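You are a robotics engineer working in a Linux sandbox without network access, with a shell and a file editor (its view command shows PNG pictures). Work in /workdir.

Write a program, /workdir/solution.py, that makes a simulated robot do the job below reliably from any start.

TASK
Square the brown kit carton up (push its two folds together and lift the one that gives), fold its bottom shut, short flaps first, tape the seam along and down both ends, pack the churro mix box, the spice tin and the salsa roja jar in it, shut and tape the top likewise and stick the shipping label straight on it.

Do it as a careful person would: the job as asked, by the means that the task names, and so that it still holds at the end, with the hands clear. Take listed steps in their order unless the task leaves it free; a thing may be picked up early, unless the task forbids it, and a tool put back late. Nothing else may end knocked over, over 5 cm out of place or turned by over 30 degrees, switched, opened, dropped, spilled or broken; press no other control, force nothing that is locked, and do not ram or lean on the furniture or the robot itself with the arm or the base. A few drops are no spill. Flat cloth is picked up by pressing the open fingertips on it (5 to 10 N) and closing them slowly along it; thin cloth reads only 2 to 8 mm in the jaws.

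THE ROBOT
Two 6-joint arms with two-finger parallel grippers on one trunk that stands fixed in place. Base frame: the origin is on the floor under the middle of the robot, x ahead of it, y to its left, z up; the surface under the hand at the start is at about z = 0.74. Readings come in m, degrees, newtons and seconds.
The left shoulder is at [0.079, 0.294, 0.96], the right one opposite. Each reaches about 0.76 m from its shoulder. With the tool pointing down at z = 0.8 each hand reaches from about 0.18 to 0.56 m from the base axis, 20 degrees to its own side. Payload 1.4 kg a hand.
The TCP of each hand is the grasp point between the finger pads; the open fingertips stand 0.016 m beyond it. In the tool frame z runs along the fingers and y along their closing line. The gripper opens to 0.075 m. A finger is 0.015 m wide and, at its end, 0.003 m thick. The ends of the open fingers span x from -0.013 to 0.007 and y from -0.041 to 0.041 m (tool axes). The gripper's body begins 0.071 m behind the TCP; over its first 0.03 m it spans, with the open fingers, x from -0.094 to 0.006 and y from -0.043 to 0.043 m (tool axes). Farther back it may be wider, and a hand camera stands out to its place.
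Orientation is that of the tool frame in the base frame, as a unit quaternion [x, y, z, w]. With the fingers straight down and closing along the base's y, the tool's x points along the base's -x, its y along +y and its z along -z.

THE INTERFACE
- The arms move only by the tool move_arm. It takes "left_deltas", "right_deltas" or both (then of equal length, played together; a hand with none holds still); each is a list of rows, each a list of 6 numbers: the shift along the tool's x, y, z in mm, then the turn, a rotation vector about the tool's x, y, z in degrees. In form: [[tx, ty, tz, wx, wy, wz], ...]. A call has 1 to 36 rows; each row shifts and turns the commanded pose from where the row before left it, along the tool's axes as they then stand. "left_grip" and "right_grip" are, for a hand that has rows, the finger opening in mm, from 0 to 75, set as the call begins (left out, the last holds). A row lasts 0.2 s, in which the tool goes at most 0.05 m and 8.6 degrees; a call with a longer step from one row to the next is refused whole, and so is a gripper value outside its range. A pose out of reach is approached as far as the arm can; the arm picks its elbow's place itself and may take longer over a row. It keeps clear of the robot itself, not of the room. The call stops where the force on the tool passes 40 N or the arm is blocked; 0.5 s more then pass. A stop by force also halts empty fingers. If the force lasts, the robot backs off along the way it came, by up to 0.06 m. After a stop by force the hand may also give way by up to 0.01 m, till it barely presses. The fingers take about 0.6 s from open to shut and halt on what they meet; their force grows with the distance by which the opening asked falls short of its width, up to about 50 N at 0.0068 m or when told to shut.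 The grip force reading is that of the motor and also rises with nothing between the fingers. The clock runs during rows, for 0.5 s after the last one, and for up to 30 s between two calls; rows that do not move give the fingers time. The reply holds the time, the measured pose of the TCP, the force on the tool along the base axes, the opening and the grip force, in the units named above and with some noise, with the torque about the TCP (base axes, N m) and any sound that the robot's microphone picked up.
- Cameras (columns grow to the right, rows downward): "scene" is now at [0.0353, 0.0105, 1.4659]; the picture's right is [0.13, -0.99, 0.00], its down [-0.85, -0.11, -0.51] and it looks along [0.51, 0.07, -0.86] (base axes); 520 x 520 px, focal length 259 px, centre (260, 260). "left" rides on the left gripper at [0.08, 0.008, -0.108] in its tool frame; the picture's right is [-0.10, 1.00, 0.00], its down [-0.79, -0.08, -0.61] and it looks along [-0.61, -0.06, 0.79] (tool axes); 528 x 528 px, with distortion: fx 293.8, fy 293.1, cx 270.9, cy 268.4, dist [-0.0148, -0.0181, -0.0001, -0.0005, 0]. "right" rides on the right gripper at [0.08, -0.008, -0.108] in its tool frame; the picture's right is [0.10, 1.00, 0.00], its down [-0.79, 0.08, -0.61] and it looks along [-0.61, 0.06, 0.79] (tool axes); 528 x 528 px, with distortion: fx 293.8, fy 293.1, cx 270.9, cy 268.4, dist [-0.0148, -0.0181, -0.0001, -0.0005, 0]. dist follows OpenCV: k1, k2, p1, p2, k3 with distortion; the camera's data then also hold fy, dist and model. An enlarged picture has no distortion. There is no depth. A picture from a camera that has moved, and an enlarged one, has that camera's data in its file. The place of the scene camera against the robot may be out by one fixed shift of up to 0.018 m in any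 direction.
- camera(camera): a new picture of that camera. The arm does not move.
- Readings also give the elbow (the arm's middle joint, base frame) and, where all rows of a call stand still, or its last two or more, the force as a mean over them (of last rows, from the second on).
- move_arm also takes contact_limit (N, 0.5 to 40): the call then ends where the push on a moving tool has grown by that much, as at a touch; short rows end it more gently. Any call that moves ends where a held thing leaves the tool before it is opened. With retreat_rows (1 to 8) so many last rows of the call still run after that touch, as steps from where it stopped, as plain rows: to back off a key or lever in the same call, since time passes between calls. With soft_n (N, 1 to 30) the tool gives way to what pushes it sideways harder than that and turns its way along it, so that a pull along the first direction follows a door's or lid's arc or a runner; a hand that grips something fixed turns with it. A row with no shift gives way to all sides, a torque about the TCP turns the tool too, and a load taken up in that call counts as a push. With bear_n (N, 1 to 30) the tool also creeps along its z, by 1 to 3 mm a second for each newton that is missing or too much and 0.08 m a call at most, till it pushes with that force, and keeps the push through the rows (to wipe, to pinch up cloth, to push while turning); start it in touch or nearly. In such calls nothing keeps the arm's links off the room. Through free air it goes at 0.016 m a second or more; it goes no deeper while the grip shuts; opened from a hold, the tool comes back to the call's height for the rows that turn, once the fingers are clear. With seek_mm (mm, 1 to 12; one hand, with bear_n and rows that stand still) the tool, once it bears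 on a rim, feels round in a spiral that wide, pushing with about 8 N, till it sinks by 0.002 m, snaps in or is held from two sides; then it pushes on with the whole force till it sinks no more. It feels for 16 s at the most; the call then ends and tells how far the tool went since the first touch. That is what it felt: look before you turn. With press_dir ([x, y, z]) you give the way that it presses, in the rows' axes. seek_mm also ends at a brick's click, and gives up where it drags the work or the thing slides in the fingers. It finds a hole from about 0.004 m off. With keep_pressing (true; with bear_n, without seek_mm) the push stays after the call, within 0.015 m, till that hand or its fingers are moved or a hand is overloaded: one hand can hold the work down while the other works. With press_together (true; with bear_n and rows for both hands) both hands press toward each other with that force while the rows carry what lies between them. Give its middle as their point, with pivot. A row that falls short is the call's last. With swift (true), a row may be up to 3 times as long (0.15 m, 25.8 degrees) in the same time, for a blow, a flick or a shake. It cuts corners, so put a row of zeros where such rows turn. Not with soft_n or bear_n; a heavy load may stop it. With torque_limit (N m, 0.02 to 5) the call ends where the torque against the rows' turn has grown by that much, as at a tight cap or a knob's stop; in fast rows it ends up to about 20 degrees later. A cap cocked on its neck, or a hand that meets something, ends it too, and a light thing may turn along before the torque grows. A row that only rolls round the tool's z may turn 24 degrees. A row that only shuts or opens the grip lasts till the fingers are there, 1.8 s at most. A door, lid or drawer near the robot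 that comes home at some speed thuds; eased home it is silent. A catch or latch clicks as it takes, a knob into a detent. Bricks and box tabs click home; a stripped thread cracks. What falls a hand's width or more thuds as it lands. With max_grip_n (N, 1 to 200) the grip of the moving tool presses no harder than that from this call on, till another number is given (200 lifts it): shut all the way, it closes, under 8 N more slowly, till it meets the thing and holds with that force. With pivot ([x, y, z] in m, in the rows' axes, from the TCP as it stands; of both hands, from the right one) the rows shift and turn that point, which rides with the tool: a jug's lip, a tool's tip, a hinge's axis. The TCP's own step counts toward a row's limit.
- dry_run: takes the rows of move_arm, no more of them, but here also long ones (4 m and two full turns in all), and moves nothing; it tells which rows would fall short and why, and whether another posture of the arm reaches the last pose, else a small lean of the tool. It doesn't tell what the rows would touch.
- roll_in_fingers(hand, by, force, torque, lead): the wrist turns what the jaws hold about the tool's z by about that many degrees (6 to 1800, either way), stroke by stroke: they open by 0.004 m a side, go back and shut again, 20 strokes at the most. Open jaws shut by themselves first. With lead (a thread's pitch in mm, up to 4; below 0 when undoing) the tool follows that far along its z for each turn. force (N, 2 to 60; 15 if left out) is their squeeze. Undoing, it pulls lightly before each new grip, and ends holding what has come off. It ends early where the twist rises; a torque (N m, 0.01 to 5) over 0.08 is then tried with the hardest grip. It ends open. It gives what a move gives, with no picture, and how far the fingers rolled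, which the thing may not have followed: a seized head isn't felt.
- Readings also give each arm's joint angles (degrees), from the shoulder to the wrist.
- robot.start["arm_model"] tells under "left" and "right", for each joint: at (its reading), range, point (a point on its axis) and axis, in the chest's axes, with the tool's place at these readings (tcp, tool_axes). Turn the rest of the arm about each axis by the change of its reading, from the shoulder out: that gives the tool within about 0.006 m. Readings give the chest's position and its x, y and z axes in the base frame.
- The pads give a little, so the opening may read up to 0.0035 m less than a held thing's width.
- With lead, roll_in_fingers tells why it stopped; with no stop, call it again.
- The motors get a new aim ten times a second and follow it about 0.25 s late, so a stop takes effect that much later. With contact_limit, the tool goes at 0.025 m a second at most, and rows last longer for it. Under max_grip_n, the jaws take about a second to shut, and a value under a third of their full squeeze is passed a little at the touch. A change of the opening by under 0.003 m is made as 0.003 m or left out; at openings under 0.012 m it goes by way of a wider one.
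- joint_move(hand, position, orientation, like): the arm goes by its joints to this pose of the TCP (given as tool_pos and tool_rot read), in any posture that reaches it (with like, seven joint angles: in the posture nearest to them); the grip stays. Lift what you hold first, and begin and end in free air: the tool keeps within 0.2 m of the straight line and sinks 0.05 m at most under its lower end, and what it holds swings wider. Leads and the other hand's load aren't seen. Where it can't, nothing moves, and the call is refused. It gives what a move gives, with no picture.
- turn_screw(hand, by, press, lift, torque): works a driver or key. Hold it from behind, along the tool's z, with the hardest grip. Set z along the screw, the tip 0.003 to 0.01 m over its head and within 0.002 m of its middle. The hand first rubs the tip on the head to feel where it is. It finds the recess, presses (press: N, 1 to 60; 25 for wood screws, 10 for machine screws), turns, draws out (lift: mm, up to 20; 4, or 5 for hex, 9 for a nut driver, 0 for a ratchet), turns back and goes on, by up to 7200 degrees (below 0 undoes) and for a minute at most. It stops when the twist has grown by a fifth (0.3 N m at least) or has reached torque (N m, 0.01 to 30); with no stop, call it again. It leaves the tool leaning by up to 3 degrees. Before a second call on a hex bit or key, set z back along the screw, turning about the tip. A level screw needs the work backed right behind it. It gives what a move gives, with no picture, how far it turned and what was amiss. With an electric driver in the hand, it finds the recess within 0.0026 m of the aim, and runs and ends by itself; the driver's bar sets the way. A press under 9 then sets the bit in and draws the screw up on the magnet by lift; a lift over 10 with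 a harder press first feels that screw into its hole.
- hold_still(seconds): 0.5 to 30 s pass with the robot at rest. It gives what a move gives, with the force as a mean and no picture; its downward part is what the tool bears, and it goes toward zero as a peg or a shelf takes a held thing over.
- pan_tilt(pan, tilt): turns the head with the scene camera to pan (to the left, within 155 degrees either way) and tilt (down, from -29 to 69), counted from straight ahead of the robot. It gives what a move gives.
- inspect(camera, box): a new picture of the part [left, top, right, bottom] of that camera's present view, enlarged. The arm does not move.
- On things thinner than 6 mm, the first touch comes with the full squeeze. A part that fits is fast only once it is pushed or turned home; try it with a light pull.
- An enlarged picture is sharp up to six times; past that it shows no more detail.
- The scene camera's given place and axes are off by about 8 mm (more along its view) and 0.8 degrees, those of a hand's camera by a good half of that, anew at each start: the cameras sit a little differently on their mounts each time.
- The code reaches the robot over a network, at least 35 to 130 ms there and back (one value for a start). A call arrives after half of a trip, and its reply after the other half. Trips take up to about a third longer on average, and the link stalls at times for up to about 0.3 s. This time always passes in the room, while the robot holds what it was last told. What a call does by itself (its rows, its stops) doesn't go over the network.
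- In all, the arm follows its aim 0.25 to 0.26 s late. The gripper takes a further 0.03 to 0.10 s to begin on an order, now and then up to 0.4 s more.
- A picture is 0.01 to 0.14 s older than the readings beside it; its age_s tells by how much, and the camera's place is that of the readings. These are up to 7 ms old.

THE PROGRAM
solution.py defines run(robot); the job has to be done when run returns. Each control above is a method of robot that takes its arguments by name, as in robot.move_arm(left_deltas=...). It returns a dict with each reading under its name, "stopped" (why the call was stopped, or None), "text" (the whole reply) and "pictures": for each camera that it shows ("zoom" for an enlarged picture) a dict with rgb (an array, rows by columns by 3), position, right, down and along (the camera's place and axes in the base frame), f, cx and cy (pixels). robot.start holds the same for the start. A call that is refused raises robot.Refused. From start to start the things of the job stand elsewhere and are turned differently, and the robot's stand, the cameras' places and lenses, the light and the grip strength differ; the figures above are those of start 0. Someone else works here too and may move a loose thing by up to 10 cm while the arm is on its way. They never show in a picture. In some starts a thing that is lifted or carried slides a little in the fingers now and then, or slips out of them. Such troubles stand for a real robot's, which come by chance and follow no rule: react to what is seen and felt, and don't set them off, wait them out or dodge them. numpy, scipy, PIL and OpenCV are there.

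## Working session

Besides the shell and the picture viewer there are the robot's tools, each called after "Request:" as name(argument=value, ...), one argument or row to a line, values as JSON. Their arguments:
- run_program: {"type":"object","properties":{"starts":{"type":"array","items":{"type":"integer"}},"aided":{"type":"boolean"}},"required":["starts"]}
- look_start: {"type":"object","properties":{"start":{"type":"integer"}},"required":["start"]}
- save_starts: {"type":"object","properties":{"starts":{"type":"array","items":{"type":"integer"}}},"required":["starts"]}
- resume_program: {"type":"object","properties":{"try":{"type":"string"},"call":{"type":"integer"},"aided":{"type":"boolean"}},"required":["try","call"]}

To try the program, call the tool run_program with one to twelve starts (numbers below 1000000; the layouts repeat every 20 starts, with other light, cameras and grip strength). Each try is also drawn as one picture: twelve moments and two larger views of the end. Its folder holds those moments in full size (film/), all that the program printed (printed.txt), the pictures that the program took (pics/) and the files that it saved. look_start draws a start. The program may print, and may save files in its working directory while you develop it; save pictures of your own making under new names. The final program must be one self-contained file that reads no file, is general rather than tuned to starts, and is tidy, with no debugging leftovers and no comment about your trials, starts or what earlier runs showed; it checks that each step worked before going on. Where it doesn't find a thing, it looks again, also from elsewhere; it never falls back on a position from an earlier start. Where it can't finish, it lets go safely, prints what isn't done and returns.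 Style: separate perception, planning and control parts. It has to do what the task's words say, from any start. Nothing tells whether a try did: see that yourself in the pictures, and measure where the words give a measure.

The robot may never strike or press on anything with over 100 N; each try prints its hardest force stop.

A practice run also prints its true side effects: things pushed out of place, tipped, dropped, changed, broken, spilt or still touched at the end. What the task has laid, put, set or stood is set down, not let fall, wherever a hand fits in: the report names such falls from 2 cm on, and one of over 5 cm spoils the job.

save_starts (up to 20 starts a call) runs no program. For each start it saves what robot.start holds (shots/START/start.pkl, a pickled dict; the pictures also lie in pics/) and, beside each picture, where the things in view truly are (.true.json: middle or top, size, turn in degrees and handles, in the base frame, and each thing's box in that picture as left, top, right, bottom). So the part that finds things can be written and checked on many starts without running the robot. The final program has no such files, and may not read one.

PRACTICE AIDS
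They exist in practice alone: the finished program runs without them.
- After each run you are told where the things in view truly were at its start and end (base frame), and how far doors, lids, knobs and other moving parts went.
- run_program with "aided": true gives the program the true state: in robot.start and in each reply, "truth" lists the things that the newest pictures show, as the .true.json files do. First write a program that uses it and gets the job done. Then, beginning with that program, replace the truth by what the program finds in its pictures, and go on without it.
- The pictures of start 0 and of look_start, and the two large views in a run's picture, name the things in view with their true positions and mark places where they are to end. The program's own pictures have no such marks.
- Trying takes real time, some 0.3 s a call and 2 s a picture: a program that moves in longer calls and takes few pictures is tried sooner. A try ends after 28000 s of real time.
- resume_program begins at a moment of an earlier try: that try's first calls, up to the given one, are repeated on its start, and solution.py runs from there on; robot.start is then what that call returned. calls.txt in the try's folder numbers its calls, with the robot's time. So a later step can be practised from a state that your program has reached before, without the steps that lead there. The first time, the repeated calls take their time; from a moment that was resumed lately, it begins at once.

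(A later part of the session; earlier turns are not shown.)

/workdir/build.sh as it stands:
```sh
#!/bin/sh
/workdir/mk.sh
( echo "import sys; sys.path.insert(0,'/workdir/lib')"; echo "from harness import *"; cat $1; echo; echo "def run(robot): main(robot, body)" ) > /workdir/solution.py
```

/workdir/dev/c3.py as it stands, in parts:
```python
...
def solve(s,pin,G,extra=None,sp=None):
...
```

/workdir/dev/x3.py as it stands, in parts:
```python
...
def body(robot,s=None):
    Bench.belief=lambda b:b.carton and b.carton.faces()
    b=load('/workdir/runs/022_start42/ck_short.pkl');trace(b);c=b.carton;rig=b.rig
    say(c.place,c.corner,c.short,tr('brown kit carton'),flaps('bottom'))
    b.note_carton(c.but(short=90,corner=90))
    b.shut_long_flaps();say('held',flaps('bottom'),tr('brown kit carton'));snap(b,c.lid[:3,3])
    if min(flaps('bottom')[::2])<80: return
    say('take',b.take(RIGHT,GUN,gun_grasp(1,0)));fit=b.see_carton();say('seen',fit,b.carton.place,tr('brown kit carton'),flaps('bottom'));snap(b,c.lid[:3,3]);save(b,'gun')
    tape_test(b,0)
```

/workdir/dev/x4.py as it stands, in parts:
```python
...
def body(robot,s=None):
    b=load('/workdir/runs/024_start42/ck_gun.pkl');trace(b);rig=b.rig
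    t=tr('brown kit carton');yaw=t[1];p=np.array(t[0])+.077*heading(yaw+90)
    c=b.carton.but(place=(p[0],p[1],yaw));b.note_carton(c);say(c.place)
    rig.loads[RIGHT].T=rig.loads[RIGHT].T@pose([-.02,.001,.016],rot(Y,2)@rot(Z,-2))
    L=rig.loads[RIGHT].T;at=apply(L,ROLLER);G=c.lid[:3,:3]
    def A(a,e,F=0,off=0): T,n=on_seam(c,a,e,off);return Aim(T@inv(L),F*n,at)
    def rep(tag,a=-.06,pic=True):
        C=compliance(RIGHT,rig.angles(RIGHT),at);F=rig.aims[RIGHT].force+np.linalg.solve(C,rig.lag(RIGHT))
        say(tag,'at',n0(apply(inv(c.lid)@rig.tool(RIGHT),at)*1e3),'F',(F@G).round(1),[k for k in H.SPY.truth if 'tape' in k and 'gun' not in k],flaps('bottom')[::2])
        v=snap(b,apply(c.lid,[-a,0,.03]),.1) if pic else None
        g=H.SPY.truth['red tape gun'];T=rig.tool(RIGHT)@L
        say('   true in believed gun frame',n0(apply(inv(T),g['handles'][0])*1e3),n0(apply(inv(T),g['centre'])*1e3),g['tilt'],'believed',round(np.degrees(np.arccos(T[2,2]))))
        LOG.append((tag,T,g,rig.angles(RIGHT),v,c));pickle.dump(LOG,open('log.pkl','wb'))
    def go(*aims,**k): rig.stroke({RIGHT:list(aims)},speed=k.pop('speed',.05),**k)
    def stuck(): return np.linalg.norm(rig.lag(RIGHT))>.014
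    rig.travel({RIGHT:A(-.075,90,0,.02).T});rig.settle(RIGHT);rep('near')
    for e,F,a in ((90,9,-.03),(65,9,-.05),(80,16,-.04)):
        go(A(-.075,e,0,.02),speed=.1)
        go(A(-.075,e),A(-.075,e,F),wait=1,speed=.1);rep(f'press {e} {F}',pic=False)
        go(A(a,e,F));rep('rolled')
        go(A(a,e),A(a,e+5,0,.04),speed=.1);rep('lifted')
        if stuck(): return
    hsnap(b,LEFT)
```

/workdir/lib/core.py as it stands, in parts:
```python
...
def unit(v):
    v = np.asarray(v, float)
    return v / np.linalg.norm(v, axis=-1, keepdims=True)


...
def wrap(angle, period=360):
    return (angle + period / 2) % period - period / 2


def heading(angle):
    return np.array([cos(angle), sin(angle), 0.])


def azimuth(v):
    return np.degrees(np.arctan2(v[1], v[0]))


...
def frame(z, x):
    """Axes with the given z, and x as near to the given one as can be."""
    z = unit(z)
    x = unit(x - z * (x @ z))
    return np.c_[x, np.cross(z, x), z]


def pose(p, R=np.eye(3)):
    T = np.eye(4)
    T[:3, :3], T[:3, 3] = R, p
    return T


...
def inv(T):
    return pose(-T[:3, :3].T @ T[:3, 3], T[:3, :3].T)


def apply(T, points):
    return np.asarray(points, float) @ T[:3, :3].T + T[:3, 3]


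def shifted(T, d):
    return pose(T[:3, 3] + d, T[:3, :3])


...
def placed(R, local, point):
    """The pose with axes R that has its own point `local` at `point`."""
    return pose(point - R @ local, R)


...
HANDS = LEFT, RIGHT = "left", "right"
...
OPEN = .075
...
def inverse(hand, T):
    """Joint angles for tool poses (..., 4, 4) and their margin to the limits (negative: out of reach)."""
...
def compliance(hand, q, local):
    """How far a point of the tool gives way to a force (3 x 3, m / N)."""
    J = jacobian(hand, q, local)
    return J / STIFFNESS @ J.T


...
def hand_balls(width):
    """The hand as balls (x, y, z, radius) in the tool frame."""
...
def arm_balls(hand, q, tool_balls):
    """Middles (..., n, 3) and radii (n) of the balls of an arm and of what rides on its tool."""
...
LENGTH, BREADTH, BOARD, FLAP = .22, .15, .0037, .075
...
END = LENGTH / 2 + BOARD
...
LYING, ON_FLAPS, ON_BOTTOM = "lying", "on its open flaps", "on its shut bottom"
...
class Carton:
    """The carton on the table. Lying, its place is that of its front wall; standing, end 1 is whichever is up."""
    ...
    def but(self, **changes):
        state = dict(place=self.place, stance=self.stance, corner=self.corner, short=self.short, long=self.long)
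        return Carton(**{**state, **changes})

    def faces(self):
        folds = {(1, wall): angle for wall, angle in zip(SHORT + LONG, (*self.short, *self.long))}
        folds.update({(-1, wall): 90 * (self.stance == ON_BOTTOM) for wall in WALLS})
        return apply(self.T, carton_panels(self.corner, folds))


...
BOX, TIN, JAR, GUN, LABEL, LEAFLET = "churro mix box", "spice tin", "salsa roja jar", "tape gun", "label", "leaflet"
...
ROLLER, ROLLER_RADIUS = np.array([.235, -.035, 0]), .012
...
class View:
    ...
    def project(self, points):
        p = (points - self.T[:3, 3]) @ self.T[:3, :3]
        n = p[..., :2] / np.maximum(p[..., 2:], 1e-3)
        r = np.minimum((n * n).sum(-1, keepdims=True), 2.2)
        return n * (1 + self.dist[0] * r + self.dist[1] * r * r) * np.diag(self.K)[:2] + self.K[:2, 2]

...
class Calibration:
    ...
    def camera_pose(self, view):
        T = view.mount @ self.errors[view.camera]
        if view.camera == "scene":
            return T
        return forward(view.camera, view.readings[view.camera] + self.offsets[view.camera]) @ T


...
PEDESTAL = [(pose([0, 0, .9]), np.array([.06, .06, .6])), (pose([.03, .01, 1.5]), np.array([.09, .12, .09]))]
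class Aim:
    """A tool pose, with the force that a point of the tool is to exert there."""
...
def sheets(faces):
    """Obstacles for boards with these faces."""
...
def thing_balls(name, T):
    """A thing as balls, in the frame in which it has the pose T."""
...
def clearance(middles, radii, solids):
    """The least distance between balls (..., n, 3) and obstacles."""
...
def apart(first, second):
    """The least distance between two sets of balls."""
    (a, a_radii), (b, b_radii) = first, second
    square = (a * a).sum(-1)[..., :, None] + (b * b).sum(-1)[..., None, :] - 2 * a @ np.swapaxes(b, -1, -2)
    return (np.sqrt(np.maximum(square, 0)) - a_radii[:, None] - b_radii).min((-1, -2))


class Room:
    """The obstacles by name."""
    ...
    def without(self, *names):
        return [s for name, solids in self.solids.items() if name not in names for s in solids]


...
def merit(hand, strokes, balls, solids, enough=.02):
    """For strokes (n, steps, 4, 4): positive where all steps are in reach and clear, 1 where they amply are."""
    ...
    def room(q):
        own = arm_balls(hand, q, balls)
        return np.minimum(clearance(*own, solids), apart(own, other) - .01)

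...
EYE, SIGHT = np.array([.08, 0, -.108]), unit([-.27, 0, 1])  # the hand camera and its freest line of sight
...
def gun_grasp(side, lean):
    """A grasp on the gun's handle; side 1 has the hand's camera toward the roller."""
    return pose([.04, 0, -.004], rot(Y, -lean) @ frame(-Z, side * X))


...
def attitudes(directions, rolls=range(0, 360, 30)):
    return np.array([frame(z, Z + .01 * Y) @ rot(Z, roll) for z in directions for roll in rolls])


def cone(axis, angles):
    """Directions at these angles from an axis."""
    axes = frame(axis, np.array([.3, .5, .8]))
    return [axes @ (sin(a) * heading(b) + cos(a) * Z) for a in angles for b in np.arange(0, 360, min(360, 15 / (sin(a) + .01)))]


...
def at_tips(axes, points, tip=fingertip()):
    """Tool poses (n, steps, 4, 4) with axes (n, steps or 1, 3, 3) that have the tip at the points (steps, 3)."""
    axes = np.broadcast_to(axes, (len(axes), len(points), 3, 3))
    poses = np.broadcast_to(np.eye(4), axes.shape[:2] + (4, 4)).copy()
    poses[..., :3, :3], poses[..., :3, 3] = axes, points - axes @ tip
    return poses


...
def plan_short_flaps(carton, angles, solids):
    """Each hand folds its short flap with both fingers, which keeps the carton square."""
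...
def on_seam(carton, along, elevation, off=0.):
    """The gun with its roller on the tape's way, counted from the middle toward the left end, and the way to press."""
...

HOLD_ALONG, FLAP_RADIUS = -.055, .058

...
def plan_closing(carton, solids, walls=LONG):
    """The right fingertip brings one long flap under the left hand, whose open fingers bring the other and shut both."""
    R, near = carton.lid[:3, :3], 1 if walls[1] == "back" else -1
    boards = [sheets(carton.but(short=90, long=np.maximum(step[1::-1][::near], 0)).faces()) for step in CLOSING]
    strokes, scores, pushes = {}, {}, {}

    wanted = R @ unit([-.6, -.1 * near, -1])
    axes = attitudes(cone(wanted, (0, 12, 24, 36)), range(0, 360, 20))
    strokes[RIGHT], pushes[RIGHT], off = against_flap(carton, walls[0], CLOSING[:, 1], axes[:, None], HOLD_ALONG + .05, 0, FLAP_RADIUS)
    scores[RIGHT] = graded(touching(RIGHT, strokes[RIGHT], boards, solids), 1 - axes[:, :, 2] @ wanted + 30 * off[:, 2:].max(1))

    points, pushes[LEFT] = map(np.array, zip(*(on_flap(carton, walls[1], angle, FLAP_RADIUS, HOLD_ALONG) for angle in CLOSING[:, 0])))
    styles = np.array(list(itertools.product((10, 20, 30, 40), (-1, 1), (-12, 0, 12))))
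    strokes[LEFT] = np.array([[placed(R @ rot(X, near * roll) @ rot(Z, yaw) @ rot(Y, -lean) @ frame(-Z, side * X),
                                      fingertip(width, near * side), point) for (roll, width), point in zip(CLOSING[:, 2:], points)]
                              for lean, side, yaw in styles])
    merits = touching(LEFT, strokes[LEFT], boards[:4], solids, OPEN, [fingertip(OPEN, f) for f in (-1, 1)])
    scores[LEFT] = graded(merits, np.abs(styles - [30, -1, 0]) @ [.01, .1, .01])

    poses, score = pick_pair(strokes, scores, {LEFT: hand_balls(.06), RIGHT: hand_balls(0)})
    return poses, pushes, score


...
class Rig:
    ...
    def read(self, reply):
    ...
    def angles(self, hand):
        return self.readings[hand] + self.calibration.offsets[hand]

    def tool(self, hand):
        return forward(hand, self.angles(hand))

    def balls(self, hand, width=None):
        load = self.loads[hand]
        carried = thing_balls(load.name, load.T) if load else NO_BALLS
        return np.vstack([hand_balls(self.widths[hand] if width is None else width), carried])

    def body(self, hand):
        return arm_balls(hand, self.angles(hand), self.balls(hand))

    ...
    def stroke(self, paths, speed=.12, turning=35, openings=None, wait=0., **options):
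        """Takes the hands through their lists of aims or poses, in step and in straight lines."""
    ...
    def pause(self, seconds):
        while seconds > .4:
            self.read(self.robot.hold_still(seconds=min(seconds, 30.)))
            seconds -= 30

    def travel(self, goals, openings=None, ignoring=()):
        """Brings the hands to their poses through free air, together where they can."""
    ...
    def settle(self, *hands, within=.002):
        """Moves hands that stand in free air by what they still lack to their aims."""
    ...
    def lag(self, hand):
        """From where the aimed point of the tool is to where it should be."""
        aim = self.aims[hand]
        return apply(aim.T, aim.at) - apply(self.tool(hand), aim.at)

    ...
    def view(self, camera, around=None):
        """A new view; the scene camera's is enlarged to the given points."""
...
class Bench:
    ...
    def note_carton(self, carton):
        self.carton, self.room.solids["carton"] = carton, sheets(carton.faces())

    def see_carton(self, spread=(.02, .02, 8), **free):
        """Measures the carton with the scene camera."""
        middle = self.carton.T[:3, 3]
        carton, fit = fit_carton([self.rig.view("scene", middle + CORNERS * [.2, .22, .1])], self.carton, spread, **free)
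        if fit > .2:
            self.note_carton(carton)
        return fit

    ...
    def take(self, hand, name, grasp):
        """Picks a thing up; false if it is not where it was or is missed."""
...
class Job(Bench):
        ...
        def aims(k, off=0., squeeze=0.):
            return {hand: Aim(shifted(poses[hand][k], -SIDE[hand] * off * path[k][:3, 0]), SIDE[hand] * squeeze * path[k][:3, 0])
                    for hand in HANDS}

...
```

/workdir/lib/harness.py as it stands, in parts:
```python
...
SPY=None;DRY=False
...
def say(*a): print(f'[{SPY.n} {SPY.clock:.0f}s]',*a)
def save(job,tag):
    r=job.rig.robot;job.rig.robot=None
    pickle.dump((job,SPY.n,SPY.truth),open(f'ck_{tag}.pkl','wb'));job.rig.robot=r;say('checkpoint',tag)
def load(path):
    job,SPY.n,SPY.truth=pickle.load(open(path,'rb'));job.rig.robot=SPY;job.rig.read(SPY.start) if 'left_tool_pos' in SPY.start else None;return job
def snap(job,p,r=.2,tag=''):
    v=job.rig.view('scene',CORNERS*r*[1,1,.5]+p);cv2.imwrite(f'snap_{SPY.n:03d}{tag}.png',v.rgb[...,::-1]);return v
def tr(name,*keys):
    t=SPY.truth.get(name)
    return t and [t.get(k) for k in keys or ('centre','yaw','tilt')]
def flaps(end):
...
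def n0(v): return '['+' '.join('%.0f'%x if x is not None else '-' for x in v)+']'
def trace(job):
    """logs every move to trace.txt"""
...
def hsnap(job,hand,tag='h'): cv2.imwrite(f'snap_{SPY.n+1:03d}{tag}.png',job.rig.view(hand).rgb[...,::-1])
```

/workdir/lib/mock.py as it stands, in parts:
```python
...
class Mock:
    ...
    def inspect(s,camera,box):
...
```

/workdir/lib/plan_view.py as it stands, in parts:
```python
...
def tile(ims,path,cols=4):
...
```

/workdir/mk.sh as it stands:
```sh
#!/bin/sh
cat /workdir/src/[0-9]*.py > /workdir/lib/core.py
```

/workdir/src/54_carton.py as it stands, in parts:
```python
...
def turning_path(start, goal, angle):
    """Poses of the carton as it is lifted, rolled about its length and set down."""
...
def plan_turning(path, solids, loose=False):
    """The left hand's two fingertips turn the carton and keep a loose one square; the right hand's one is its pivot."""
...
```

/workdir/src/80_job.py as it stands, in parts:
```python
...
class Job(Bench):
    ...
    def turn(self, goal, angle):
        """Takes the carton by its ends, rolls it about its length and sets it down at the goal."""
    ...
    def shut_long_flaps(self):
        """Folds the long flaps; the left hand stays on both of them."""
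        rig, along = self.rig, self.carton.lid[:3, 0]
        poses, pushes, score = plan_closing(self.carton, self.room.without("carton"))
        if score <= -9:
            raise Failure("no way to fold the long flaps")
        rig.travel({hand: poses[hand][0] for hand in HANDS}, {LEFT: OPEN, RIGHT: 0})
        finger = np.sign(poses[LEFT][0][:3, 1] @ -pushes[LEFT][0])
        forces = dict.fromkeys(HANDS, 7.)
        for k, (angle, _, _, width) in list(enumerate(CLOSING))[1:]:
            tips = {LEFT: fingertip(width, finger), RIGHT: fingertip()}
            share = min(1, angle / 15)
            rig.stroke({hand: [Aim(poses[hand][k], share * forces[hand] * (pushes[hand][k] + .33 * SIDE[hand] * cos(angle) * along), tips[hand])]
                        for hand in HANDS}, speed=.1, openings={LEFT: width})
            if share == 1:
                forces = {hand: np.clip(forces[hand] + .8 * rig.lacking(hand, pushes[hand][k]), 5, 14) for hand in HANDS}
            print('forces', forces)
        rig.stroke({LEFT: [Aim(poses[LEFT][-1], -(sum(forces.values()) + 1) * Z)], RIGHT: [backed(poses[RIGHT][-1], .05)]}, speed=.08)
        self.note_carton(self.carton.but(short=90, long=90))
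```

View /workdir/m.png

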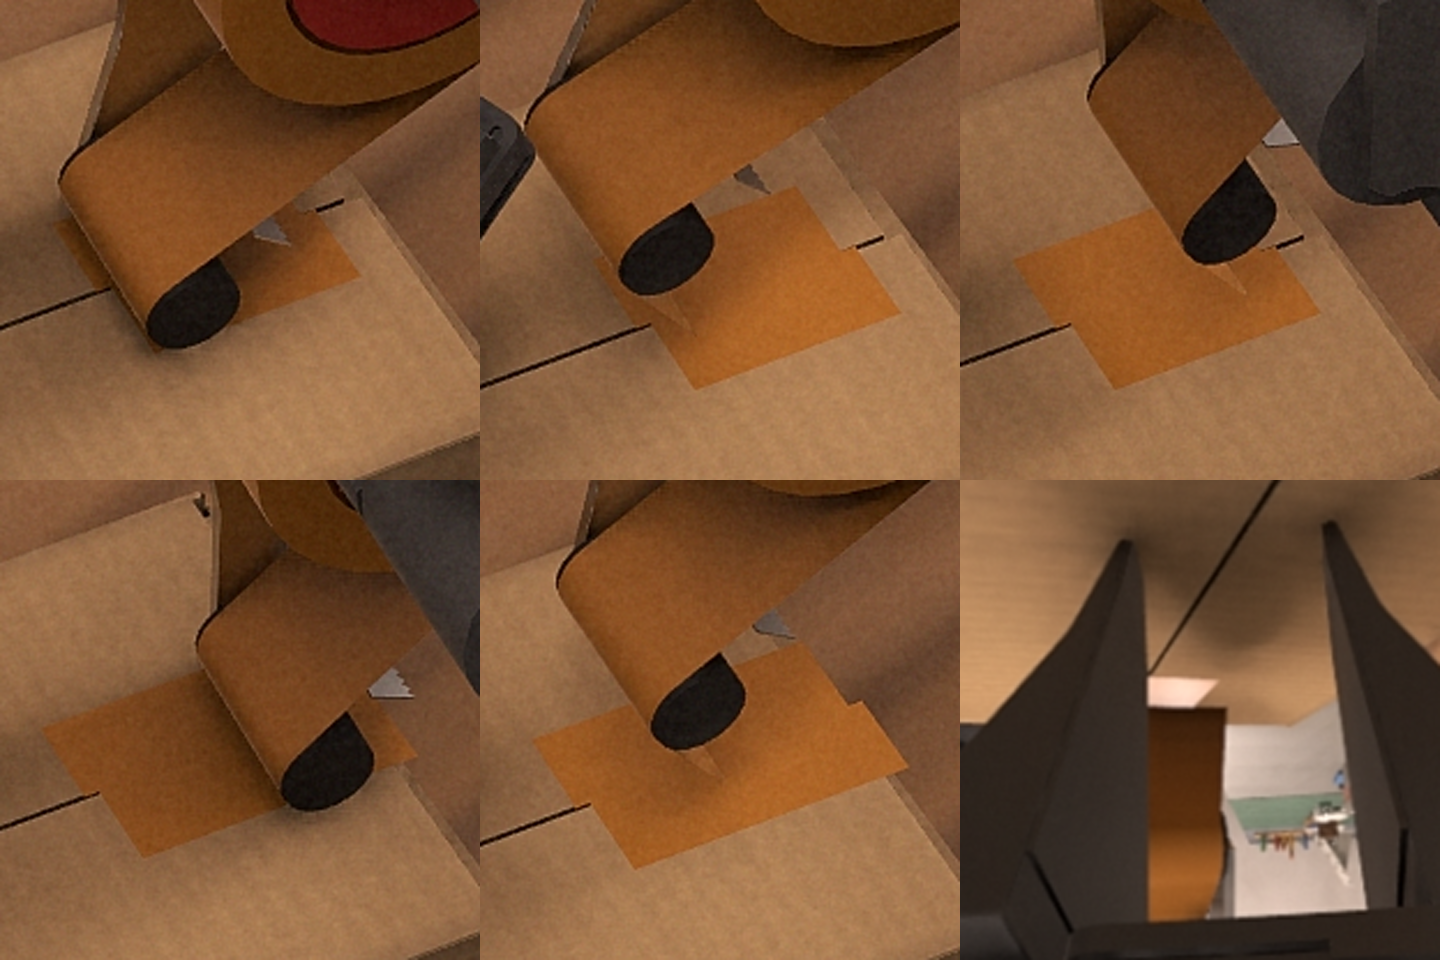

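```bash
cd /workdir; python - <<'E'
s=open('dev/x4.py').read()
s=s[:s.index("    rig.travel({RIGHT:A(-.075")]
s=s.replace("""        say('   true in believed gun frame',n0(apply(inv(T),g['handles'][0])*1e3),n0(apply(inv(T),g['centre'])*1e3),g['tilt'],'believed',round(np.degrees(np.arccos(T[2,2]))))\n""","")
s=s.replace("[k for k in H.SPY.truth if 'tape' in k and 'gun' not in k],flaps('bottom')[::2])","flaps('bottom')[::2],'err',n0(apply(inv(rig.tool(RIGHT)@L),H.SPY.truth['red tape gun']['centre'])*1e3-[94,17,0]),n0(np.array(tr('brown kit carton')[0])*1e3))")
s+='''    W=END+.064;st={'off':0,'Ft':0}
    def bear(a,e,F,drag=True,**k):
        aim=A(a,e,F,st['off']);n=unit(aim.force);way=unit(A(a+1e-4,e).T[:3,3]-A(a,e).T[:3,3])
        aim.force=aim.force+st['Ft']*way*drag;go(aim,**k)
        f=aim.force+np.linalg.solve(compliance(RIGHT,rig.angles(RIGHT),at),rig.lag(RIGHT))
        if f@n>1.5: st['off']+=rig.lag(RIGHT)@n
        st['Ft']=np.clip(f@way,-2,3)
    rig.travel({RIGHT:A(-W,115,0,.025).T});rig.settle(RIGHT);rep('wall near',-.12)
    for F in (4.5,6.5,9):
        go(A(-W,115,0,st['off']));bear(-W,115,3,False,speed=.1);bear(-W,115,F,False,wait=.4,speed=.1);rep(f'wall {F}',-.12,False)
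        go(A(-W,115,0,st['off']),A(-W,113,0,.03),speed=.12);rep('off',-.12)
    go(A(-W,115,0,st['off']));bear(-W,115,7,False,speed=.1)
    bear(-W+.018,115,7);rep('up',-.12,False);bear(-END-.031,115,7);rep('up',-.12)
    o=st['off'];go(A(-END-.031,115,0,o),A(-END-.019,112,0,o+.008),A(-END-.01,108,0,.012),A(-END+.018,100,0,.012),speed=.1);rep('over',-.1)
    st.update(off=0,Ft=0);go(A(-END+.018,100));bear(-END+.018,100,3,False,speed=.1);bear(-END+.018,100,7,False,speed=.1);rep('top',-.1,False)
    for a,F in ((-.07,7),(-.045,5),(-.02,3.5),(.005,2)):
        bear(a,95,F);rep(f'roll {F}',a,F<4)
    bear(0,95,7,False)
    for e in (120,135,150):
        bear(0,e,6,False);rep(f'tilt {e}',0)
    go(A(0,150,0,st['off']),A(.005,145,0,.05));rep('lifted',0)
    go(A(-.03,130,0,.1),speed=.1);rep('away',-.03);hsnap(b,LEFT)
    T=rig.aims[LEFT].T;rig.stroke({LEFT:[T,shifted(T,.05*Z)]},speed=.08);rig.pause(2);rep('left off',0)
'''
open('dev/x4.py','w').write(s)
E
./build.sh dev/x4.py; python - <<'E'
import sys;sys.path.insert(0,'/workdir/lib')
import pickle,harness
from core import *
j,n,t=pickle.load(open('/workdir/runs/024_start42/ck_gun.pkl','rb'))
t=t['brown kit carton'];yaw=t['yaw'];p=np.array(t['centre'])+.077*heading(yaw+90);c=j.carton.but(place=(p[0],p[1],yaw))
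L=j.rig.loads[RIGHT].T@pose([-.02,.001,.016]);W=END+.064
for a,e,off in ((-W,115,.025),(.005,95,0),(0,150,0),(0.005,145,.05),(-.03,130,.1)):
    q,m=inverse(RIGHT,on_seam(c,a,e,off)[0]@inv(L));print(a,e,q.round(0),m.round(0),apart(arm_balls(RIGHT,q,j.rig.balls(RIGHT)),j.rig.body(LEFT)).round(3),clearance(*arm_balls(RIGHT,q,j.rig.balls(RIGHT)),PEDESTAL+sheets(c.faces())))
E
```

```text
-0.1777 115 [-15. -58. 170. -22.  94.  25.] 5.0 0.188 0.013791326978149374
0.005 95 [ 44. -16. 135. -28. 153.   6.] 25.0 0.021 -0.006013261780912964
0 150 [ 13. -32. 178. -56. 122.  60.] -3.0 0.023 -0.026669891485891734
0.005 145 [ 17. -46. 164. -27. 126.  55.] 11.0 0.004 0.0010634889694310229
-0.03 130 [ 16. -48. 142.  -3. 125.  40.] 33.0 0.015 0.08030605289165692
```

```bash
cd /workdir; cat > /tmp/far.py <<'E'
import sys;sys.path.insert(0,'/workdir/lib')
import pickle,harness,time
from core import *
L=inv(gun_grasp(1,0));W=END+.064;B=np.vstack([hand_balls(.022),thing_balls(GUN,L)])
solids=Room().without()
def far(c,es=(25,55)):
    P=np.array([on_seam(c,a,e,off)[0]@inv(L) for a,e,off in ((END-.012,es[0]+5,0),(END+.019,es[0],.012),(W,es[0],0),(W,es[1],.004))])
    q,m=inverse(RIGHT,P)
    if m.min()<3: return m.min(),None
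    mid,r=arm_balls(RIGHT,q,B);other=(mid.reshape(-1,3),np.tile(r,len(P)))
    ax=attitudes(cone(-Z,(0,15,30,45,58)));best=(-1,)
    for x,y in itertools.product((-.06,-.02,.03),(-.04,0,.04)):
        T=at_tips((c.lid[:3,:3]@ax)[:,None],apply(c.lid,[[x,y,BOARD]]))[:,0];ql,ml=inverse(LEFT,T);k=ml>6
        if k.any():
            d=apart(arm_balls(LEFT,ql[k],hand_balls(.03)),other);i=d.argmax()
            if d[i]>best[0]: best=(round(d[i],3),x,y,(ax[k][i][:,2]).round(1))
    return round(m.min()),best
def near(c):
    P=np.array([on_seam(c,a,e,off)[0]@inv(L) for a,e,off in ((-W,110,.03),(-W,110,0),(-END,100,0.01),(0,90,0),(.05,55,0))])
    return inverse(RIGHT,P)[1].round(0)
for place in [(.403,-.119,-109),(.42,-.12,-90),(.42,-.18,-90),(.46,-.15,-90),(.44,-.12,-75),(.47,-.12,-75),(.47,-.10,-60),(.5,-.12,-60)]:
    c=Carton(place,ON_FLAPS,short=90,long=90);print(place,near(c),far(c),far(c,(25,25))[1])
E
python /tmp/far.py
```

```text
(0.403, -0.119, -109) [10. 10. 31. 21. 11.] (np.float64(-40.50593169771027), None) None
(0.42, -0.12, -90) [21. 20. 35. 42. 28.] (19, (np.float64(-0.028), -0.06, -0.04, array([ 0.1,  0.2, -1. ]))) (np.float64(-0.012), -0.06, -0.04, array([ 0.3,  0.4, -0.9]))
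(0.42, -0.18, -90) [27. 24. 37. 37. 33.] (21, (np.float64(-0.04), -0.06, -0.04, array([ 0.3,  0.4, -0.9]))) (np.float64(-0.027), -0.06, -0.04, array([ 0.2,  0.5, -0.9]))
(0.46, -0.15, -90) [30. 28. 41. 45. 36.] (24, (np.float64(-0.03), -0.06, -0.04, array([ 0.3,  0.4, -0.9]))) (np.float64(-0.019), -0.06, -0.04, array([ 0.2,  0.5, -0.9]))
(0.44, -0.12, -75) [41. 37. 47. 43. 45.] (29, (np.float64(-0.031), -0.06, 0.04, array([ 0.7, -0. , -0.7]))) (np.float64(-0.027), -0.06, 0.04, array([ 0.7, -0. , -0.7]))
(0.47, -0.12, -75) [42. 42. 52. 48. 49.] (33, (np.float64(-0.038), -0.06, 0, array([ 0.5,  0. , -0.9]))) (np.float64(-0.033), -0.06, -0.04, array([ 0.3,  0.4, -0.9]))
(0.47, -0.1, -60) [42. 45. 51. 51. 50.] (30, (np.float64(-0.021), -0.06, 0.04, array([ 0.4,  0.2, -0.9]))) (np.float64(-0.013), -0.06, 0.04, array([ 0.6, -0.3, -0.7]))
(0.5, -0.12, -60) [41. 43. 49. 56. 51.] (29, (np.float64(-0.029), -0.06, -0.04, array([ 0.4, -0.2, -0.9]))) (np.float64(-0.024), -0.06, 0, array([ 0.5,  0. , -0.9]))
```

```bash
cd /workdir; python - <<'E'
p='src/54_carton.py';s=open(p).read()
s=s.replace("HOLD_ALONG, FLAP_RADIUS = -.055, .058","HOLD_ALONG, HOLD_OFFSET, FLAP_RADIUS = -.045, .025, .058")
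s=s.replace("HOLD_ALONG + .05, 0","HOLD_ALONG + HOLD_OFFSET, 0")
s=s.replace("(10, 20, 30, 40), (-1, 1), (-12, 0, 12))","(10, 20, 30, 40), (-1, 1), (0, 10, 20, 30, 40))")
s=s.replace("[30, -1, 0]) @ [.01, .1, .01]","[30, -1, 20]) @ [.01, .1, .005]")
open(p,'w').write(s)
E
./mk.sh; cat > /tmp/cl.py <<'E'
import sys;sys.path.insert(0,'/workdir/lib')
import core
from core import *
np.set_printoptions(precision=2,suppress=True,linewidth=200)
solids=Room().without()
for place in [(.41,-.115,-98),(.42,-.12,-90),(.44,-.12,-82),(.46,-.12,-82),(.44,-.1,-75)]:
    c=Carton(place,ON_FLAPS,short=90);out=[]
    for al,off in ((-.055,.05),(-.05,.035),(-.045,.025),(-.04,.015),(-.035,.0)):
        core.HOLD_ALONG,core.HOLD_OFFSET=al,off
        P,pu,s=plan_closing(c,solids)
        if P is None or s<-8: out.append(None);continue
        T=inv(c.lid)@P[LEFT][-1];d=apart(*(arm_balls(h,inverse(h,P[h])[0],hand_balls(.06*(h==LEFT))) for h in HANDS)).min()
        out.append((round(float(s),2),int(azimuth(T[:3,1])-90),int(d*1e3)))
    print(place,out,round(plan_short_flaps(c.but(short=0),(-20,10,50,90,140),solids)[2],2))
E
python /tmp/cl.py
```

```text
(0.41, -0.115, -98) [(0.68, 20, 19), (0.64, 20, 22), (0.63, 20, 15), (0.59, 20, 22), (0.57, 30, 16)] 0.51
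(0.42, -0.12, -90) [(0.61, 20, 23), (0.57, 20, 16), (0.53, 30, 14), (0.52, 20, 15), (-0.19, 20, 4)] 0.59
(0.44, -0.12, -82) [(0.46, 20, 25), (0.35, 30, 13), (0.41, 20, 21), (0.35, 10, 14), (-0.43, 20, 1)] 0.59
(0.46, -0.12, -82) [(0.35, 20, 18), (0.3, 20, 20), (0.22, 10, 14), (-0.19, 0, 10), None] 0.52
(0.44, -0.1, -75) [(0.37, 20, 14), (0.33, 20, 16), (0.14, 0, 16), (-0.39, 0, 6), None] 0.41
```

```bash
cd /workdir; sed -i 's/HOLD_ALONG, HOLD_OFFSET, FLAP_RADIUS = -.045, .025, .058/HOLD_ALONG, HOLD_OFFSET, FLAP_RADIUS = -.05, .02, .058/' src/54_carton.py; sed -i 's/\.33 \* SIDE\[hand\] \* cos(angle)/.2 * SIDE[hand] * cos(angle)/; /print(.forces/d' src/80_job.py
cat >> lib/harness.py <<'E'
def true_carton(job):
    t=tr('brown kit carton');c=job.carton;yaw=c.place[2]+wrap(t[1]-c.place[2],180);p=np.array(t[0])[:2]
    n=heading(yaw+90)[:2];p=p+.077*n*np.sign((c.place[:2]-p)@n);return c.but(place=(p[0],p[1],yaw))
def true_gun(job):
    """corrects the load pose by the truth (gun not flat)"""
    rig=job.rig;g=SPY.truth['red tape gun'];T=rig.tool(RIGHT)@rig.loads[RIGHT].T;h,c=apply(inv(T),[g['handles'][0],g['centre']])
    a=unit([.094,.017,0]);b=unit(c-h);ax=np.cross(a,b);D=pose(h,turn(np.degrees(ax)));say('gun error',n0(h*1e3),n0(np.degrees(ax)));rig.loads[RIGHT].T=rig.loads[RIGHT].T@D
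def look_at(hand,target,facing,solids,other,dist=(.22,.36)):
    r=np.random.default_rng(0);S=unit(r.normal(0,1,(6000,3)));S=S[(S@facing<-.35)&(S[:,2]<.1)]
    P=np.array([placed(frame(s,unit(r.normal(0,1,3)))@frame(unit([-.7,0,.79]),X).T,EYE,target-r.uniform(*dist)*s) for s in S]);m=merit(hand,P[:,None],hand_balls(OPEN),solids,.03);P,S=P[m>.5],S[m>.5]
    d=apart(arm_balls(hand,inverse(hand,P)[0],hand_balls(OPEN)),other);k=np.argmax(np.minimum(d,.05)*20-.5*np.abs(S@facing+.65));say('look',S[k],d[k]);return P[k]
E
cat > dev/tape.py <<'E'
class Taper:
    def __init__(s,b): s.b=b;s.rig=b.rig;s.off=0;s.Ft=0;s.hand=False
    @property
    def L(s): return s.rig.loads[RIGHT].T
    def A(s,a,e,F=0,off=0): T,n=on_seam(s.b.carton,a,e,off);return Aim(T@inv(s.L),F*n,apply(s.L,ROLLER))
    def force(s): r=s.rig;return r.aims[RIGHT].force+np.linalg.solve(compliance(RIGHT,r.angles(RIGHT),r.aims[RIGHT].at if r.aims[RIGHT].at[0]>.1 else apply(s.L,ROLLER)),r.lag(RIGHT))
    def rep(s,tag,a=None):
        b,rig=s.b,s.rig;c=b.carton
        if a is not None:
            snap(b,apply(c.lid,[-a,0,.02]),.1)
            if s.hand: hsnap(b,LEFT)
        t=tr('brown kit carton')
        say(tag,'at',n0(apply(inv(c.lid)@rig.tool(RIGHT)@s.L,ROLLER)*1e3),'F',(s.force()@c.lid[:3,:3]).round(1),n0(flaps('bottom')[::2]),'err',n0(apply(inv(rig.tool(RIGHT)@s.L),H.SPY.truth['red tape gun']['centre'])*1e3-[94,17,0]),n0(np.array(t[0])*1e3),t[1])
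    def go(s,*aims,**k): s.rig.stroke({RIGHT:list(aims)},speed=k.pop('speed',.08),**k)
    def bear(s,a,e,F,drag=True,**k):
        aim=s.A(a,e,F,s.off);n=unit(aim.force);way=unit(s.A(a+1e-4,e).T[:3,3]-s.A(a,e).T[:3,3])
        aim.force=aim.force+s.Ft*way*drag;s.go(aim,**k);f=s.force()
        if f@n>1.5: s.off+=s.rig.lag(RIGHT)@n
        s.Ft=np.clip(f@way,-2,3)
W=END+.064
E
cat > dev/x5b.py <<'E'
def body(robot,s=None):
    Bench.belief=lambda b:b.carton and b.carton.faces()
    b=load('/workdir/runs/022_start42/ck_short.pkl');trace(b);rig=b.rig
    b.note_carton(b.carton.but(short=90,corner=90));b.turn(b.carton.but(place=(.43,-.125,-84)),0);say('shifted',b.carton.place,true_carton(b).place);b.note_carton(true_carton(b).but(corner=90))
    b.shut_long_flaps();say('held',flaps('bottom'),true_carton(b).place)
    if min(flaps('bottom')[::2])<80: return
    say('take',b.take(RIGHT,GUN,gun_grasp(1,0)));fit=b.see_carton();say('seen',fit,b.carton.place,true_carton(b).place);b.note_carton(true_carton(b));hsnap(b,RIGHT);true_gun(b)
    t=Taper(b);A,go,bear,rep=t.A,t.go,t.bear,t.rep;c=b.carton
    rig.travel({RIGHT:A(-W,115,0,.035).T});snap(b,c.lid[:3,3]);true_gun(b);go(A(-W,115,0,.02));rep('wall near',-.12);save(b,'gun')
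    for F in (4.5,6.5,9):
        go(A(-W,115,0,t.off));bear(-W,115,3,False,speed=.1);bear(-W,115,F,False,wait=.4,speed=.1);rep(f'wall {F}')
        go(A(-W,115,0,t.off),A(-W,113,0,.03),speed=.12);rep('off',-.12)
    go(A(-W,115,0,t.off));bear(-W,115,7,False,speed=.1)
    bear(-W+.018,115,7);rep('up');bear(-END-.031,115,7);rep('up')
    o=t.off;go(A(-END-.031,115,0,o),A(-END-.019,112,0,o+.008),A(-END-.01,108,0,.012),A(-END+.018,100,0,.012),speed=.1);rep('over',-.1)
    t.off=t.Ft=0;go(A(-END+.018,100));bear(-END+.018,100,3,False,speed=.1);bear(-END+.018,100,7,False,speed=.1);rep('top')
    for a,F in ((-.07,7),(-.04,7),(-.02,7)): bear(a,95,F);rep(f'roll {F}')
    T=rig.aims[LEFT].T;rig.stroke({LEFT:[T,shifted(T,.06*Z)]},speed=.08);rep('left off',-.03)
    P=np.array([A(*k).T for k in ((0,90),(END,30),(W,30),(W,70),(W,40,0,.06))]);m,r=arm_balls(RIGHT,inverse(RIGHT,P)[0],rig.balls(RIGHT))
    rig.travel({LEFT:look_at(LEFT,apply(c.lid,[-END,0,-.02]),-c.lid[:3,0],b.room.without(),(m.reshape(-1,3),np.tile(r,len(P))))},{LEFT:OPEN});t.hand=True;rep('alone',0);save(b,'alone')
    for a,e,F in ((.01,80,5),(.04,65,3.5),(.07,50,2)): bear(a,e,F);rep(f'roll {F}',a if F<4 else None)
    bear(.08,40,7);bear(END-.018,30,7);rep('far',END)
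    go(A(END-.018,30,0,t.off),A(END+.01,30,0,.012),A(END+.025,30,0,.012),A(W,30,0,.008),speed=.06);rep('down',END)
    t.off=t.Ft=0;go(A(W,30,1));rep('touch',END)
    for e in (45,55,65,75): go(A(W,e,0,.003+max(e-45,0)*.0006));rep(f'tilt {e}',END)
    go(A(W,55,0,.06));rep('pull',END)
E
(echo "import harness as H"; cat dev/tape.py dev/x5b.py) > dev/x5.py; ./build.sh dev/x5.py; python - <<'E'
import sys;sys.path.insert(0,'/workdir/lib')
import pickle,harness as H
from harness import *
H.say=print
j,n,t=pickle.load(open('/workdir/runs/022_start42/ck_short.pkl','rb'))
c0=j.carton.but(short=90,corner=90);c=c0.but(place=(.43,-.125,-84));print(plan_turning(turning_path(c0,c,0),j.room.without('carton'),True)[1],plan_closing(c,j.room.without('carton'))[2])
c=c.but(place=(.43,-.125,-88),long=90);L=inv(gun_grasp(1,0));W=END+.064;j.note_carton(c)
P=np.array([on_seam(c,*k)[0]@inv(L) for k in ((-W,115,.035),(0,90),(END,30),(W,30),(W,75,.02),(W,55,.06))]);q,m=inverse(RIGHT,P);print(m)
m,r=arm_balls(RIGHT,q,np.vstack([hand_balls(.022),thing_balls(GUN,L)]))
look_at(LEFT,apply(c.lid,[-END,0,-.02]),-c.lid[:3,0],j.room.without(),(m.reshape(-1,3),np.tile(r,len(P))))
E
```

```text
0.9196152422706633 0.4986359919091595
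[25.671 42.079 22.663 22.114 30.463 23.093]
look [ 0.782 -0.617  0.088] -0.009691911001518061
```

```bash
cd /workdir; sed -i 's/dist=(.22,.36)/dist=(.25,.48)/; s/(6000,3)/(20000,3)/; s/S@facing<-.35/S@facing<-.25/' lib/harness.py; python - <<'E'
import sys;sys.path.insert(0,'/workdir/lib')
import pickle,harness as H
from harness import *
H.say=print
j,n,t=pickle.load(open('/workdir/runs/022_start42/ck_short.pkl','rb'))
c=j.carton.but(short=90,corner=90,place=(.43,-.125,-88),long=90);L=inv(gun_grasp(1,0));W=END+.064;j.note_carton(c)
P=np.array([on_seam(c,*k)[0]@inv(L) for k in ((0,90),(END,30),(W,30),(W,70,.02),(W,40,.06))]);q,m=inverse(RIGHT,P);print(m)
m,r=arm_balls(RIGHT,q,np.vstack([hand_balls(.022),thing_balls(GUN,L)]))
T=look_at(LEFT,apply(c.lid,[-END,0,-.02]),-c.lid[:3,0],j.room.without(),(m.reshape(-1,3),np.tile(r,len(P))));print(apply(T,EYE))
E
```

```text
[42.079 22.663 22.114 28.924 20.793]
look [ 0.567 -0.82   0.081] 0.057666130670536594
[0.157 0.377 0.858]
```

```bash
cd /workdir; sed -i 's/(S\[:,2\]<.1)/(S[:,2]<-.1)\&(S[:,0]<.35)/' lib/harness.py; python - <<'E'
import sys;sys.path.insert(0,'/workdir/lib')
import pickle,harness as H
from harness import *
H.say=print
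j,n,t=pickle.load(open('/workdir/runs/022_start42/ck_short.pkl','rb'))
c=j.carton.but(short=90,corner=90,place=(.43,-.125,-88),long=90);L=inv(gun_grasp(1,0));W=END+.064;j.note_carton(c)
P=np.array([on_seam(c,*k)[0]@inv(L) for k in ((0,90),(END,30),(W,30),(W,70,.02),(W,40,.06))]);q,m=inverse(RIGHT,P);print(m)
m,r=arm_balls(RIGHT,q,np.vstack([hand_balls(.022),thing_balls(GUN,L)]))
t=time.time();T=look_at(LEFT,apply(c.lid,[-END,0,-.02]),-c.lid[:3,0],j.room.without(),(m.reshape(-1,3),np.tile(r,len(P))));print(apply(T,EYE),inverse(LEFT,T),time.time()-t)
E
```

```text
[42.079 22.663 22.114 28.924 20.793]
look [ 0.245 -0.957 -0.152] -0.0038406278438389563
[0.315 0.422 0.965] (array([-13.697,  -3.076, 121.07 ,  54.786,  50.311, -90.655]), np.float64(27.345108335083978)) 0.3258187770843506
```

```bash
cd /workdir; sed -i 's/dist=(.25,.48)/dist=(.45,.65)/' lib/harness.py; cat >> lib/harness.py <<'E'
def hzoom(job,hand,p,r):
    rig=job.rig
    if not hasattr(rig,'hv') or hand not in rig.hv: rig.hv={hand:rig.view(hand)}
    v=rig.hv[hand];v.readings=dict(rig.readings);v.T=rig.calibration.camera_pose(v);uv=v.project(np.array([p]))[0];d=np.linalg.norm(p-v.T[:3,3]);k=int(293*r/d);uv=np.clip(uv,k,527-k)
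    pic=rig.robot.inspect(camera=hand,box=[int(uv[0]-k),int(uv[1]-k),int(uv[0]+k),int(uv[1]+k)])['pictures']['zoom'];cv2.imwrite(f'snap_{SPY.n:03d}h.png',pic['rgb'][...,::-1])
E
sed -i 's/if s.hand: hsnap(b,LEFT)/if s.hand: hzoom(b,LEFT,apply(c.lid,[-.11,0,0]),.11)/' dev/tape.py; (echo "import harness as H"; cat dev/tape.py dev/x5b.py) > dev/x5.py; ./build.sh dev/x5.py; python - <<'E'
import sys;sys.path.insert(0,'/workdir/lib')
import pickle,harness as H
from harness import *
H.say=print
j,n,t=pickle.load(open('/workdir/runs/022_start42/ck_short.pkl','rb'))
c=j.carton.but(short=90,corner=90,place=(.43,-.125,-88),long=90);L=inv(gun_grasp(1,0));W=END+.064;j.note_carton(c)
P=np.array([on_seam(c,*k)[0]@inv(L) for k in ((0,90),(END,30),(W,30),(W,70,.02),(W,40,.06))]);q,m=inverse(RIGHT,P);print(m)
m,r=arm_balls(RIGHT,q,np.vstack([hand_balls(.022),thing_balls(GUN,L)]))
t=time.time();T=look_at(LEFT,apply(c.lid,[-END,0,-.02]),-c.lid[:3,0],j.room.without(),(m.reshape(-1,3),np.tile(r,len(P))));print(apply(T,EYE),inverse(LEFT,T),time.time()-t)
E
```

```text
[42.079 22.663 22.114 28.924 20.793]
look [ 0.342 -0.812 -0.472] 0.023546730258851352
[0.235 0.443 1.16 ] (array([ -15.151,  -34.333,  110.661,   72.737,   68.936, -102.341]), np.float64(15.262733813831801)) 0.20942234992980957
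```

Request:
resume_program(
  try="022_start42",
  call=82,
  aided=true,
)

```text
start 42: the program ran to its end; ended at 166 s after 14 calls; force stops 0; side effects: tk carton left is still touched; tk carton left bottom is still touched; tk carton back bottom is still touched; picture: runs/028_start42/film.png
truly, at the start (base frame, m): brown kit carton middle [0.5, -0.18, 0.742], turned -90.0 degrees; churro mix box middle [0.492, 0.045, 0.759], turned -94.0 degrees; brown kit carton inside top [0.455, -0.18, 0.818], turned -90.0 degrees; spice tin middle [0.384, 0.017, 0.756], turned -20.0 degrees; salsa roja jar middle [0.474, 0.177, 0.76], turned 121.0 degrees; shipping label middle [0.615, 0.075, 0.815], turned -90.0 degrees; brown kit carton front bottom flap middle [0.411, -0.18, 0.742], turned to 0.0 degrees (shut 90.0, open 0.0); brown kit carton left bottom flap middle [0.415, -0.145, 0.748], turned to 0.0 degrees (shut 90.0, open 0.0); brown kit carton back bottom flap middle [0.411, -0.33, 0.751], turned to 0.0 degrees (shut 90.0, open 0.0); brown kit carton left wall middle [0.5, -0.145, 0.748], turned to 2.0 degrees (shut 90.0, open 0.0); brown kit carton back wall middle [0.5, -0.33, 0.751], turned to 178.0 degrees (shut 90.0, open 0.0); brown kit carton front top flap middle [0.589, -0.18, 0.742], turned to 0.0 degrees (shut 90.0, open 0.0); brown kit carton left top flap middle [0.585, -0.145, 0.748], turned to 0.0 degrees (shut 90.0, open 0.0); brown kit carton back top flap middle [0.589, -0.33, 0.751], turned to 0.0 degrees (shut 90.0, open 0.0); label feeder middle [0.641, 0.075, 0.777], turned -90.0 degrees; red tape gun middle [0.529, -0.591, 0.769], turned 10.0 degrees
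truly, at the end (base frame, m): brown kit carton middle [0.271, -0.056, 0.866], turned -119.0 degrees; churro mix box middle [0.588, 0.275, 0.759], turned -89.0 degrees; brown kit carton inside top [0.338, -0.093, 0.911], turned -119.0 degrees; spice tin middle [0.382, 0.293, 0.756], turned 0.0 degrees; salsa roja jar middle [0.474, 0.177, 0.76], turned 121.0 degrees; shipping label middle [0.615, 0.075, 0.815], turned -90.0 degrees; brown kit carton back bottom flap middle [0.402, -0.135, 0.955], turned to 1.7 degrees (shut 90.0, open 0.0); brown kit carton left bottom flap middle [0.378, -0.019, 0.884], turned to 139.1 degrees (shut 90.0, open 0.0); brown kit carton left wall middle [0.391, 0.002, 0.866], turned to 87.4 degrees (shut 90.0, open 0.0); brown kit carton back wall middle [0.403, -0.136, 0.866], turned to 92.6 degrees (shut 90.0, open 0.0); brown kit carton left top flap middle [0.39, 0.001, 0.782], turned to 1.2 degrees (shut 90.0, open 0.0); brown kit carton right bottom flap middle [0.303, -0.161, 0.912], turned to 92.3 degrees (shut 90.0, open 0.0); brown kit carton front bottom flap middle [0.293, -0.068, 0.946], turned to 41.2 degrees (shut 90.0, open 0.0); brown kit carton back top flap middle [0.403, -0.136, 0.778], turned to -1.4 degrees (shut 90.0, open 0.0); brown kit carton right wall middle [0.283, -0.194, 0.866], turned to 87.4 degrees (shut 90.0, open 0.0); brown kit carton front top flap middle [0.272, -0.057, 0.778], turned to 1.6 degrees (shut 90.0, open 0.0)
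truly, parts that move: brown kit carton front bottom flap turns from 90 (shut) to 0 (open) degrees: 0 at the start, -1.4 to 73 on the way, 41.2 at the end; brown kit carton left bottom flap turns from 90 (shut) to 0 (open) degrees: 0 at the start, 0 to 139.1 on the way, 139.1 at the end; brown kit carton back bottom flap turns from 90 (shut) to 0 (open) degrees: 0 at the start, -1.4 to 20.2 on the way, 1.7 at the end; brown kit carton left wall turns from 90 (shut) to 0 (open) degrees: 2 at the start, 2 to 92.4 on the way, 87.4 at the end; brown kit carton back wall turns from 90 (shut) to 0 (open) degrees: 178 at the start, 87.6 to 178 on the way, 92.6 at the end; brown kit carton front top flap turns from 90 (shut) to 0 (open) degrees: 0 at the start, 0 to 8.1 on the way, 1.6 at the end; brown kit carton left top flap turns from 90 (shut) to 0 (open) degrees: 0 at the start, 0 to 1.2 on the way, 1.2 at the end; brown kit carton back top flap turns from 90 (shut) to 0 (open) degrees: 0 at the start, -1.7 to 1 on the way, -1.4 at the end
```

```bash
cd /workdir; ./lg 028 42 . 150; ./tr 028 start42 'turn|shut' 170 | sed 's/body.//'; ls runs/028_start42/ | grep snap | tr '\n' ' '
```

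```text
[87 151s] shifted [0.432 -0.122 -81.227] [0.439 -0.118 -82]
[96 166s] held [41.2 92.3 1.7 139.1] [0.338 -0.093 -119]
[96 166s] end
83 146s turn/travel L lag[-2 1 2] F[0 -0 1] w60 R lag[3 1 1] F[1 -1 1] w0 | [340 -103 866] -98 90 c92 [-1 92 -1 94]  
84 148s turn/stroke L lag[1 1 2] F[-6 -1 -0] w60 R lag[1 -0 1] F[3 -2 1] w0 | [342 -101 866] -97 90 c88 [-1 92 -1 94]  
85 150s turn/stroke L lag[-2 1 3] F[-10 -3 4] w60 R lag[3 2 2] F[9 3 0] w0 | [363 -129 866] -82 90 c87 [-1 92 -1 94]  
86 151s turn/stroke L lag[1 2 -2] F[1 2 -2] w60 R lag[-0 1 2] F[0 4 -2] w0 | [363 -129 866] -82 90 c87 [-1 92 -1 94]  
88 156s shut_long_flaps/travel L lag[-1 0 -0] F[-1 -1 0] w75 R lag[-2 1 -2] F[1 10 2] w0 | [363 -129 866] -82 90 c87 [-1 92 -1 94]  
89 157s shut_long_flaps/stroke L lag[-1 -4 -3] F[4 -2 3] w75 R lag[-0 0 -6] F[0 5 0] w0 | [364 -130 866] -88 85 c92 [7 92 9 94]  
90 159s shut_long_flaps/stroke L lag[-0 -6 -5] F[-3 -9 2] w75 R lag[3 5 -7] F[1 4 0] w0 | [358 -130 866] -90 85 c92 [25 92 15 94]  
91 159s shut_long_flaps/stroke L lag[-5 -8 -10] F[-1 -6 4] w75 R lag[10 11 -12] F[2 10 1] w0 | [341 -121 866] -97 89 c92 [42 92 17 94]  
92 161s shut_long_flaps/stroke L lag[-5 -12 -13] F[-1 -8 3] w75 R lag[14 18 -9] F[2 3 2] w0 | [334 -116 866] -100 90 c92 [57 92 18 94]  
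93 162s shut_long_flaps/stroke L lag[-6 -9 -14] F[-3 -7 2] w72 R lag[14 25 -2] F[2 6 6] w0 | [330 -115 866] -100 90 c92 [73 92 20 94]  
94 163s shut_long_flaps/stroke L lag[-17 -1 -28] F[-3 -4 -1] w56 R lag[14 -9 -24] F[1 2 6] w0 | [280 -57 866] -119 90 c90 [47 92 6 100]  
95 164s shut_long_flaps/stroke L lag[-19 6 -16] F[-5 -2 2] w37 R lag[12 -9 -15] F[2 -1 3] w0 | [278 -56 866] -118 90 c88 [41 92 7 118]  
96 166s shut_long_flaps/stroke L lag[-22 -4 -29] F[-2 0 4] w33 R lag[-2 -1 -2] F[-0 -1 -0] w0 | [271 -56 866] -119 90 c87 [41 92 2 139]  
```

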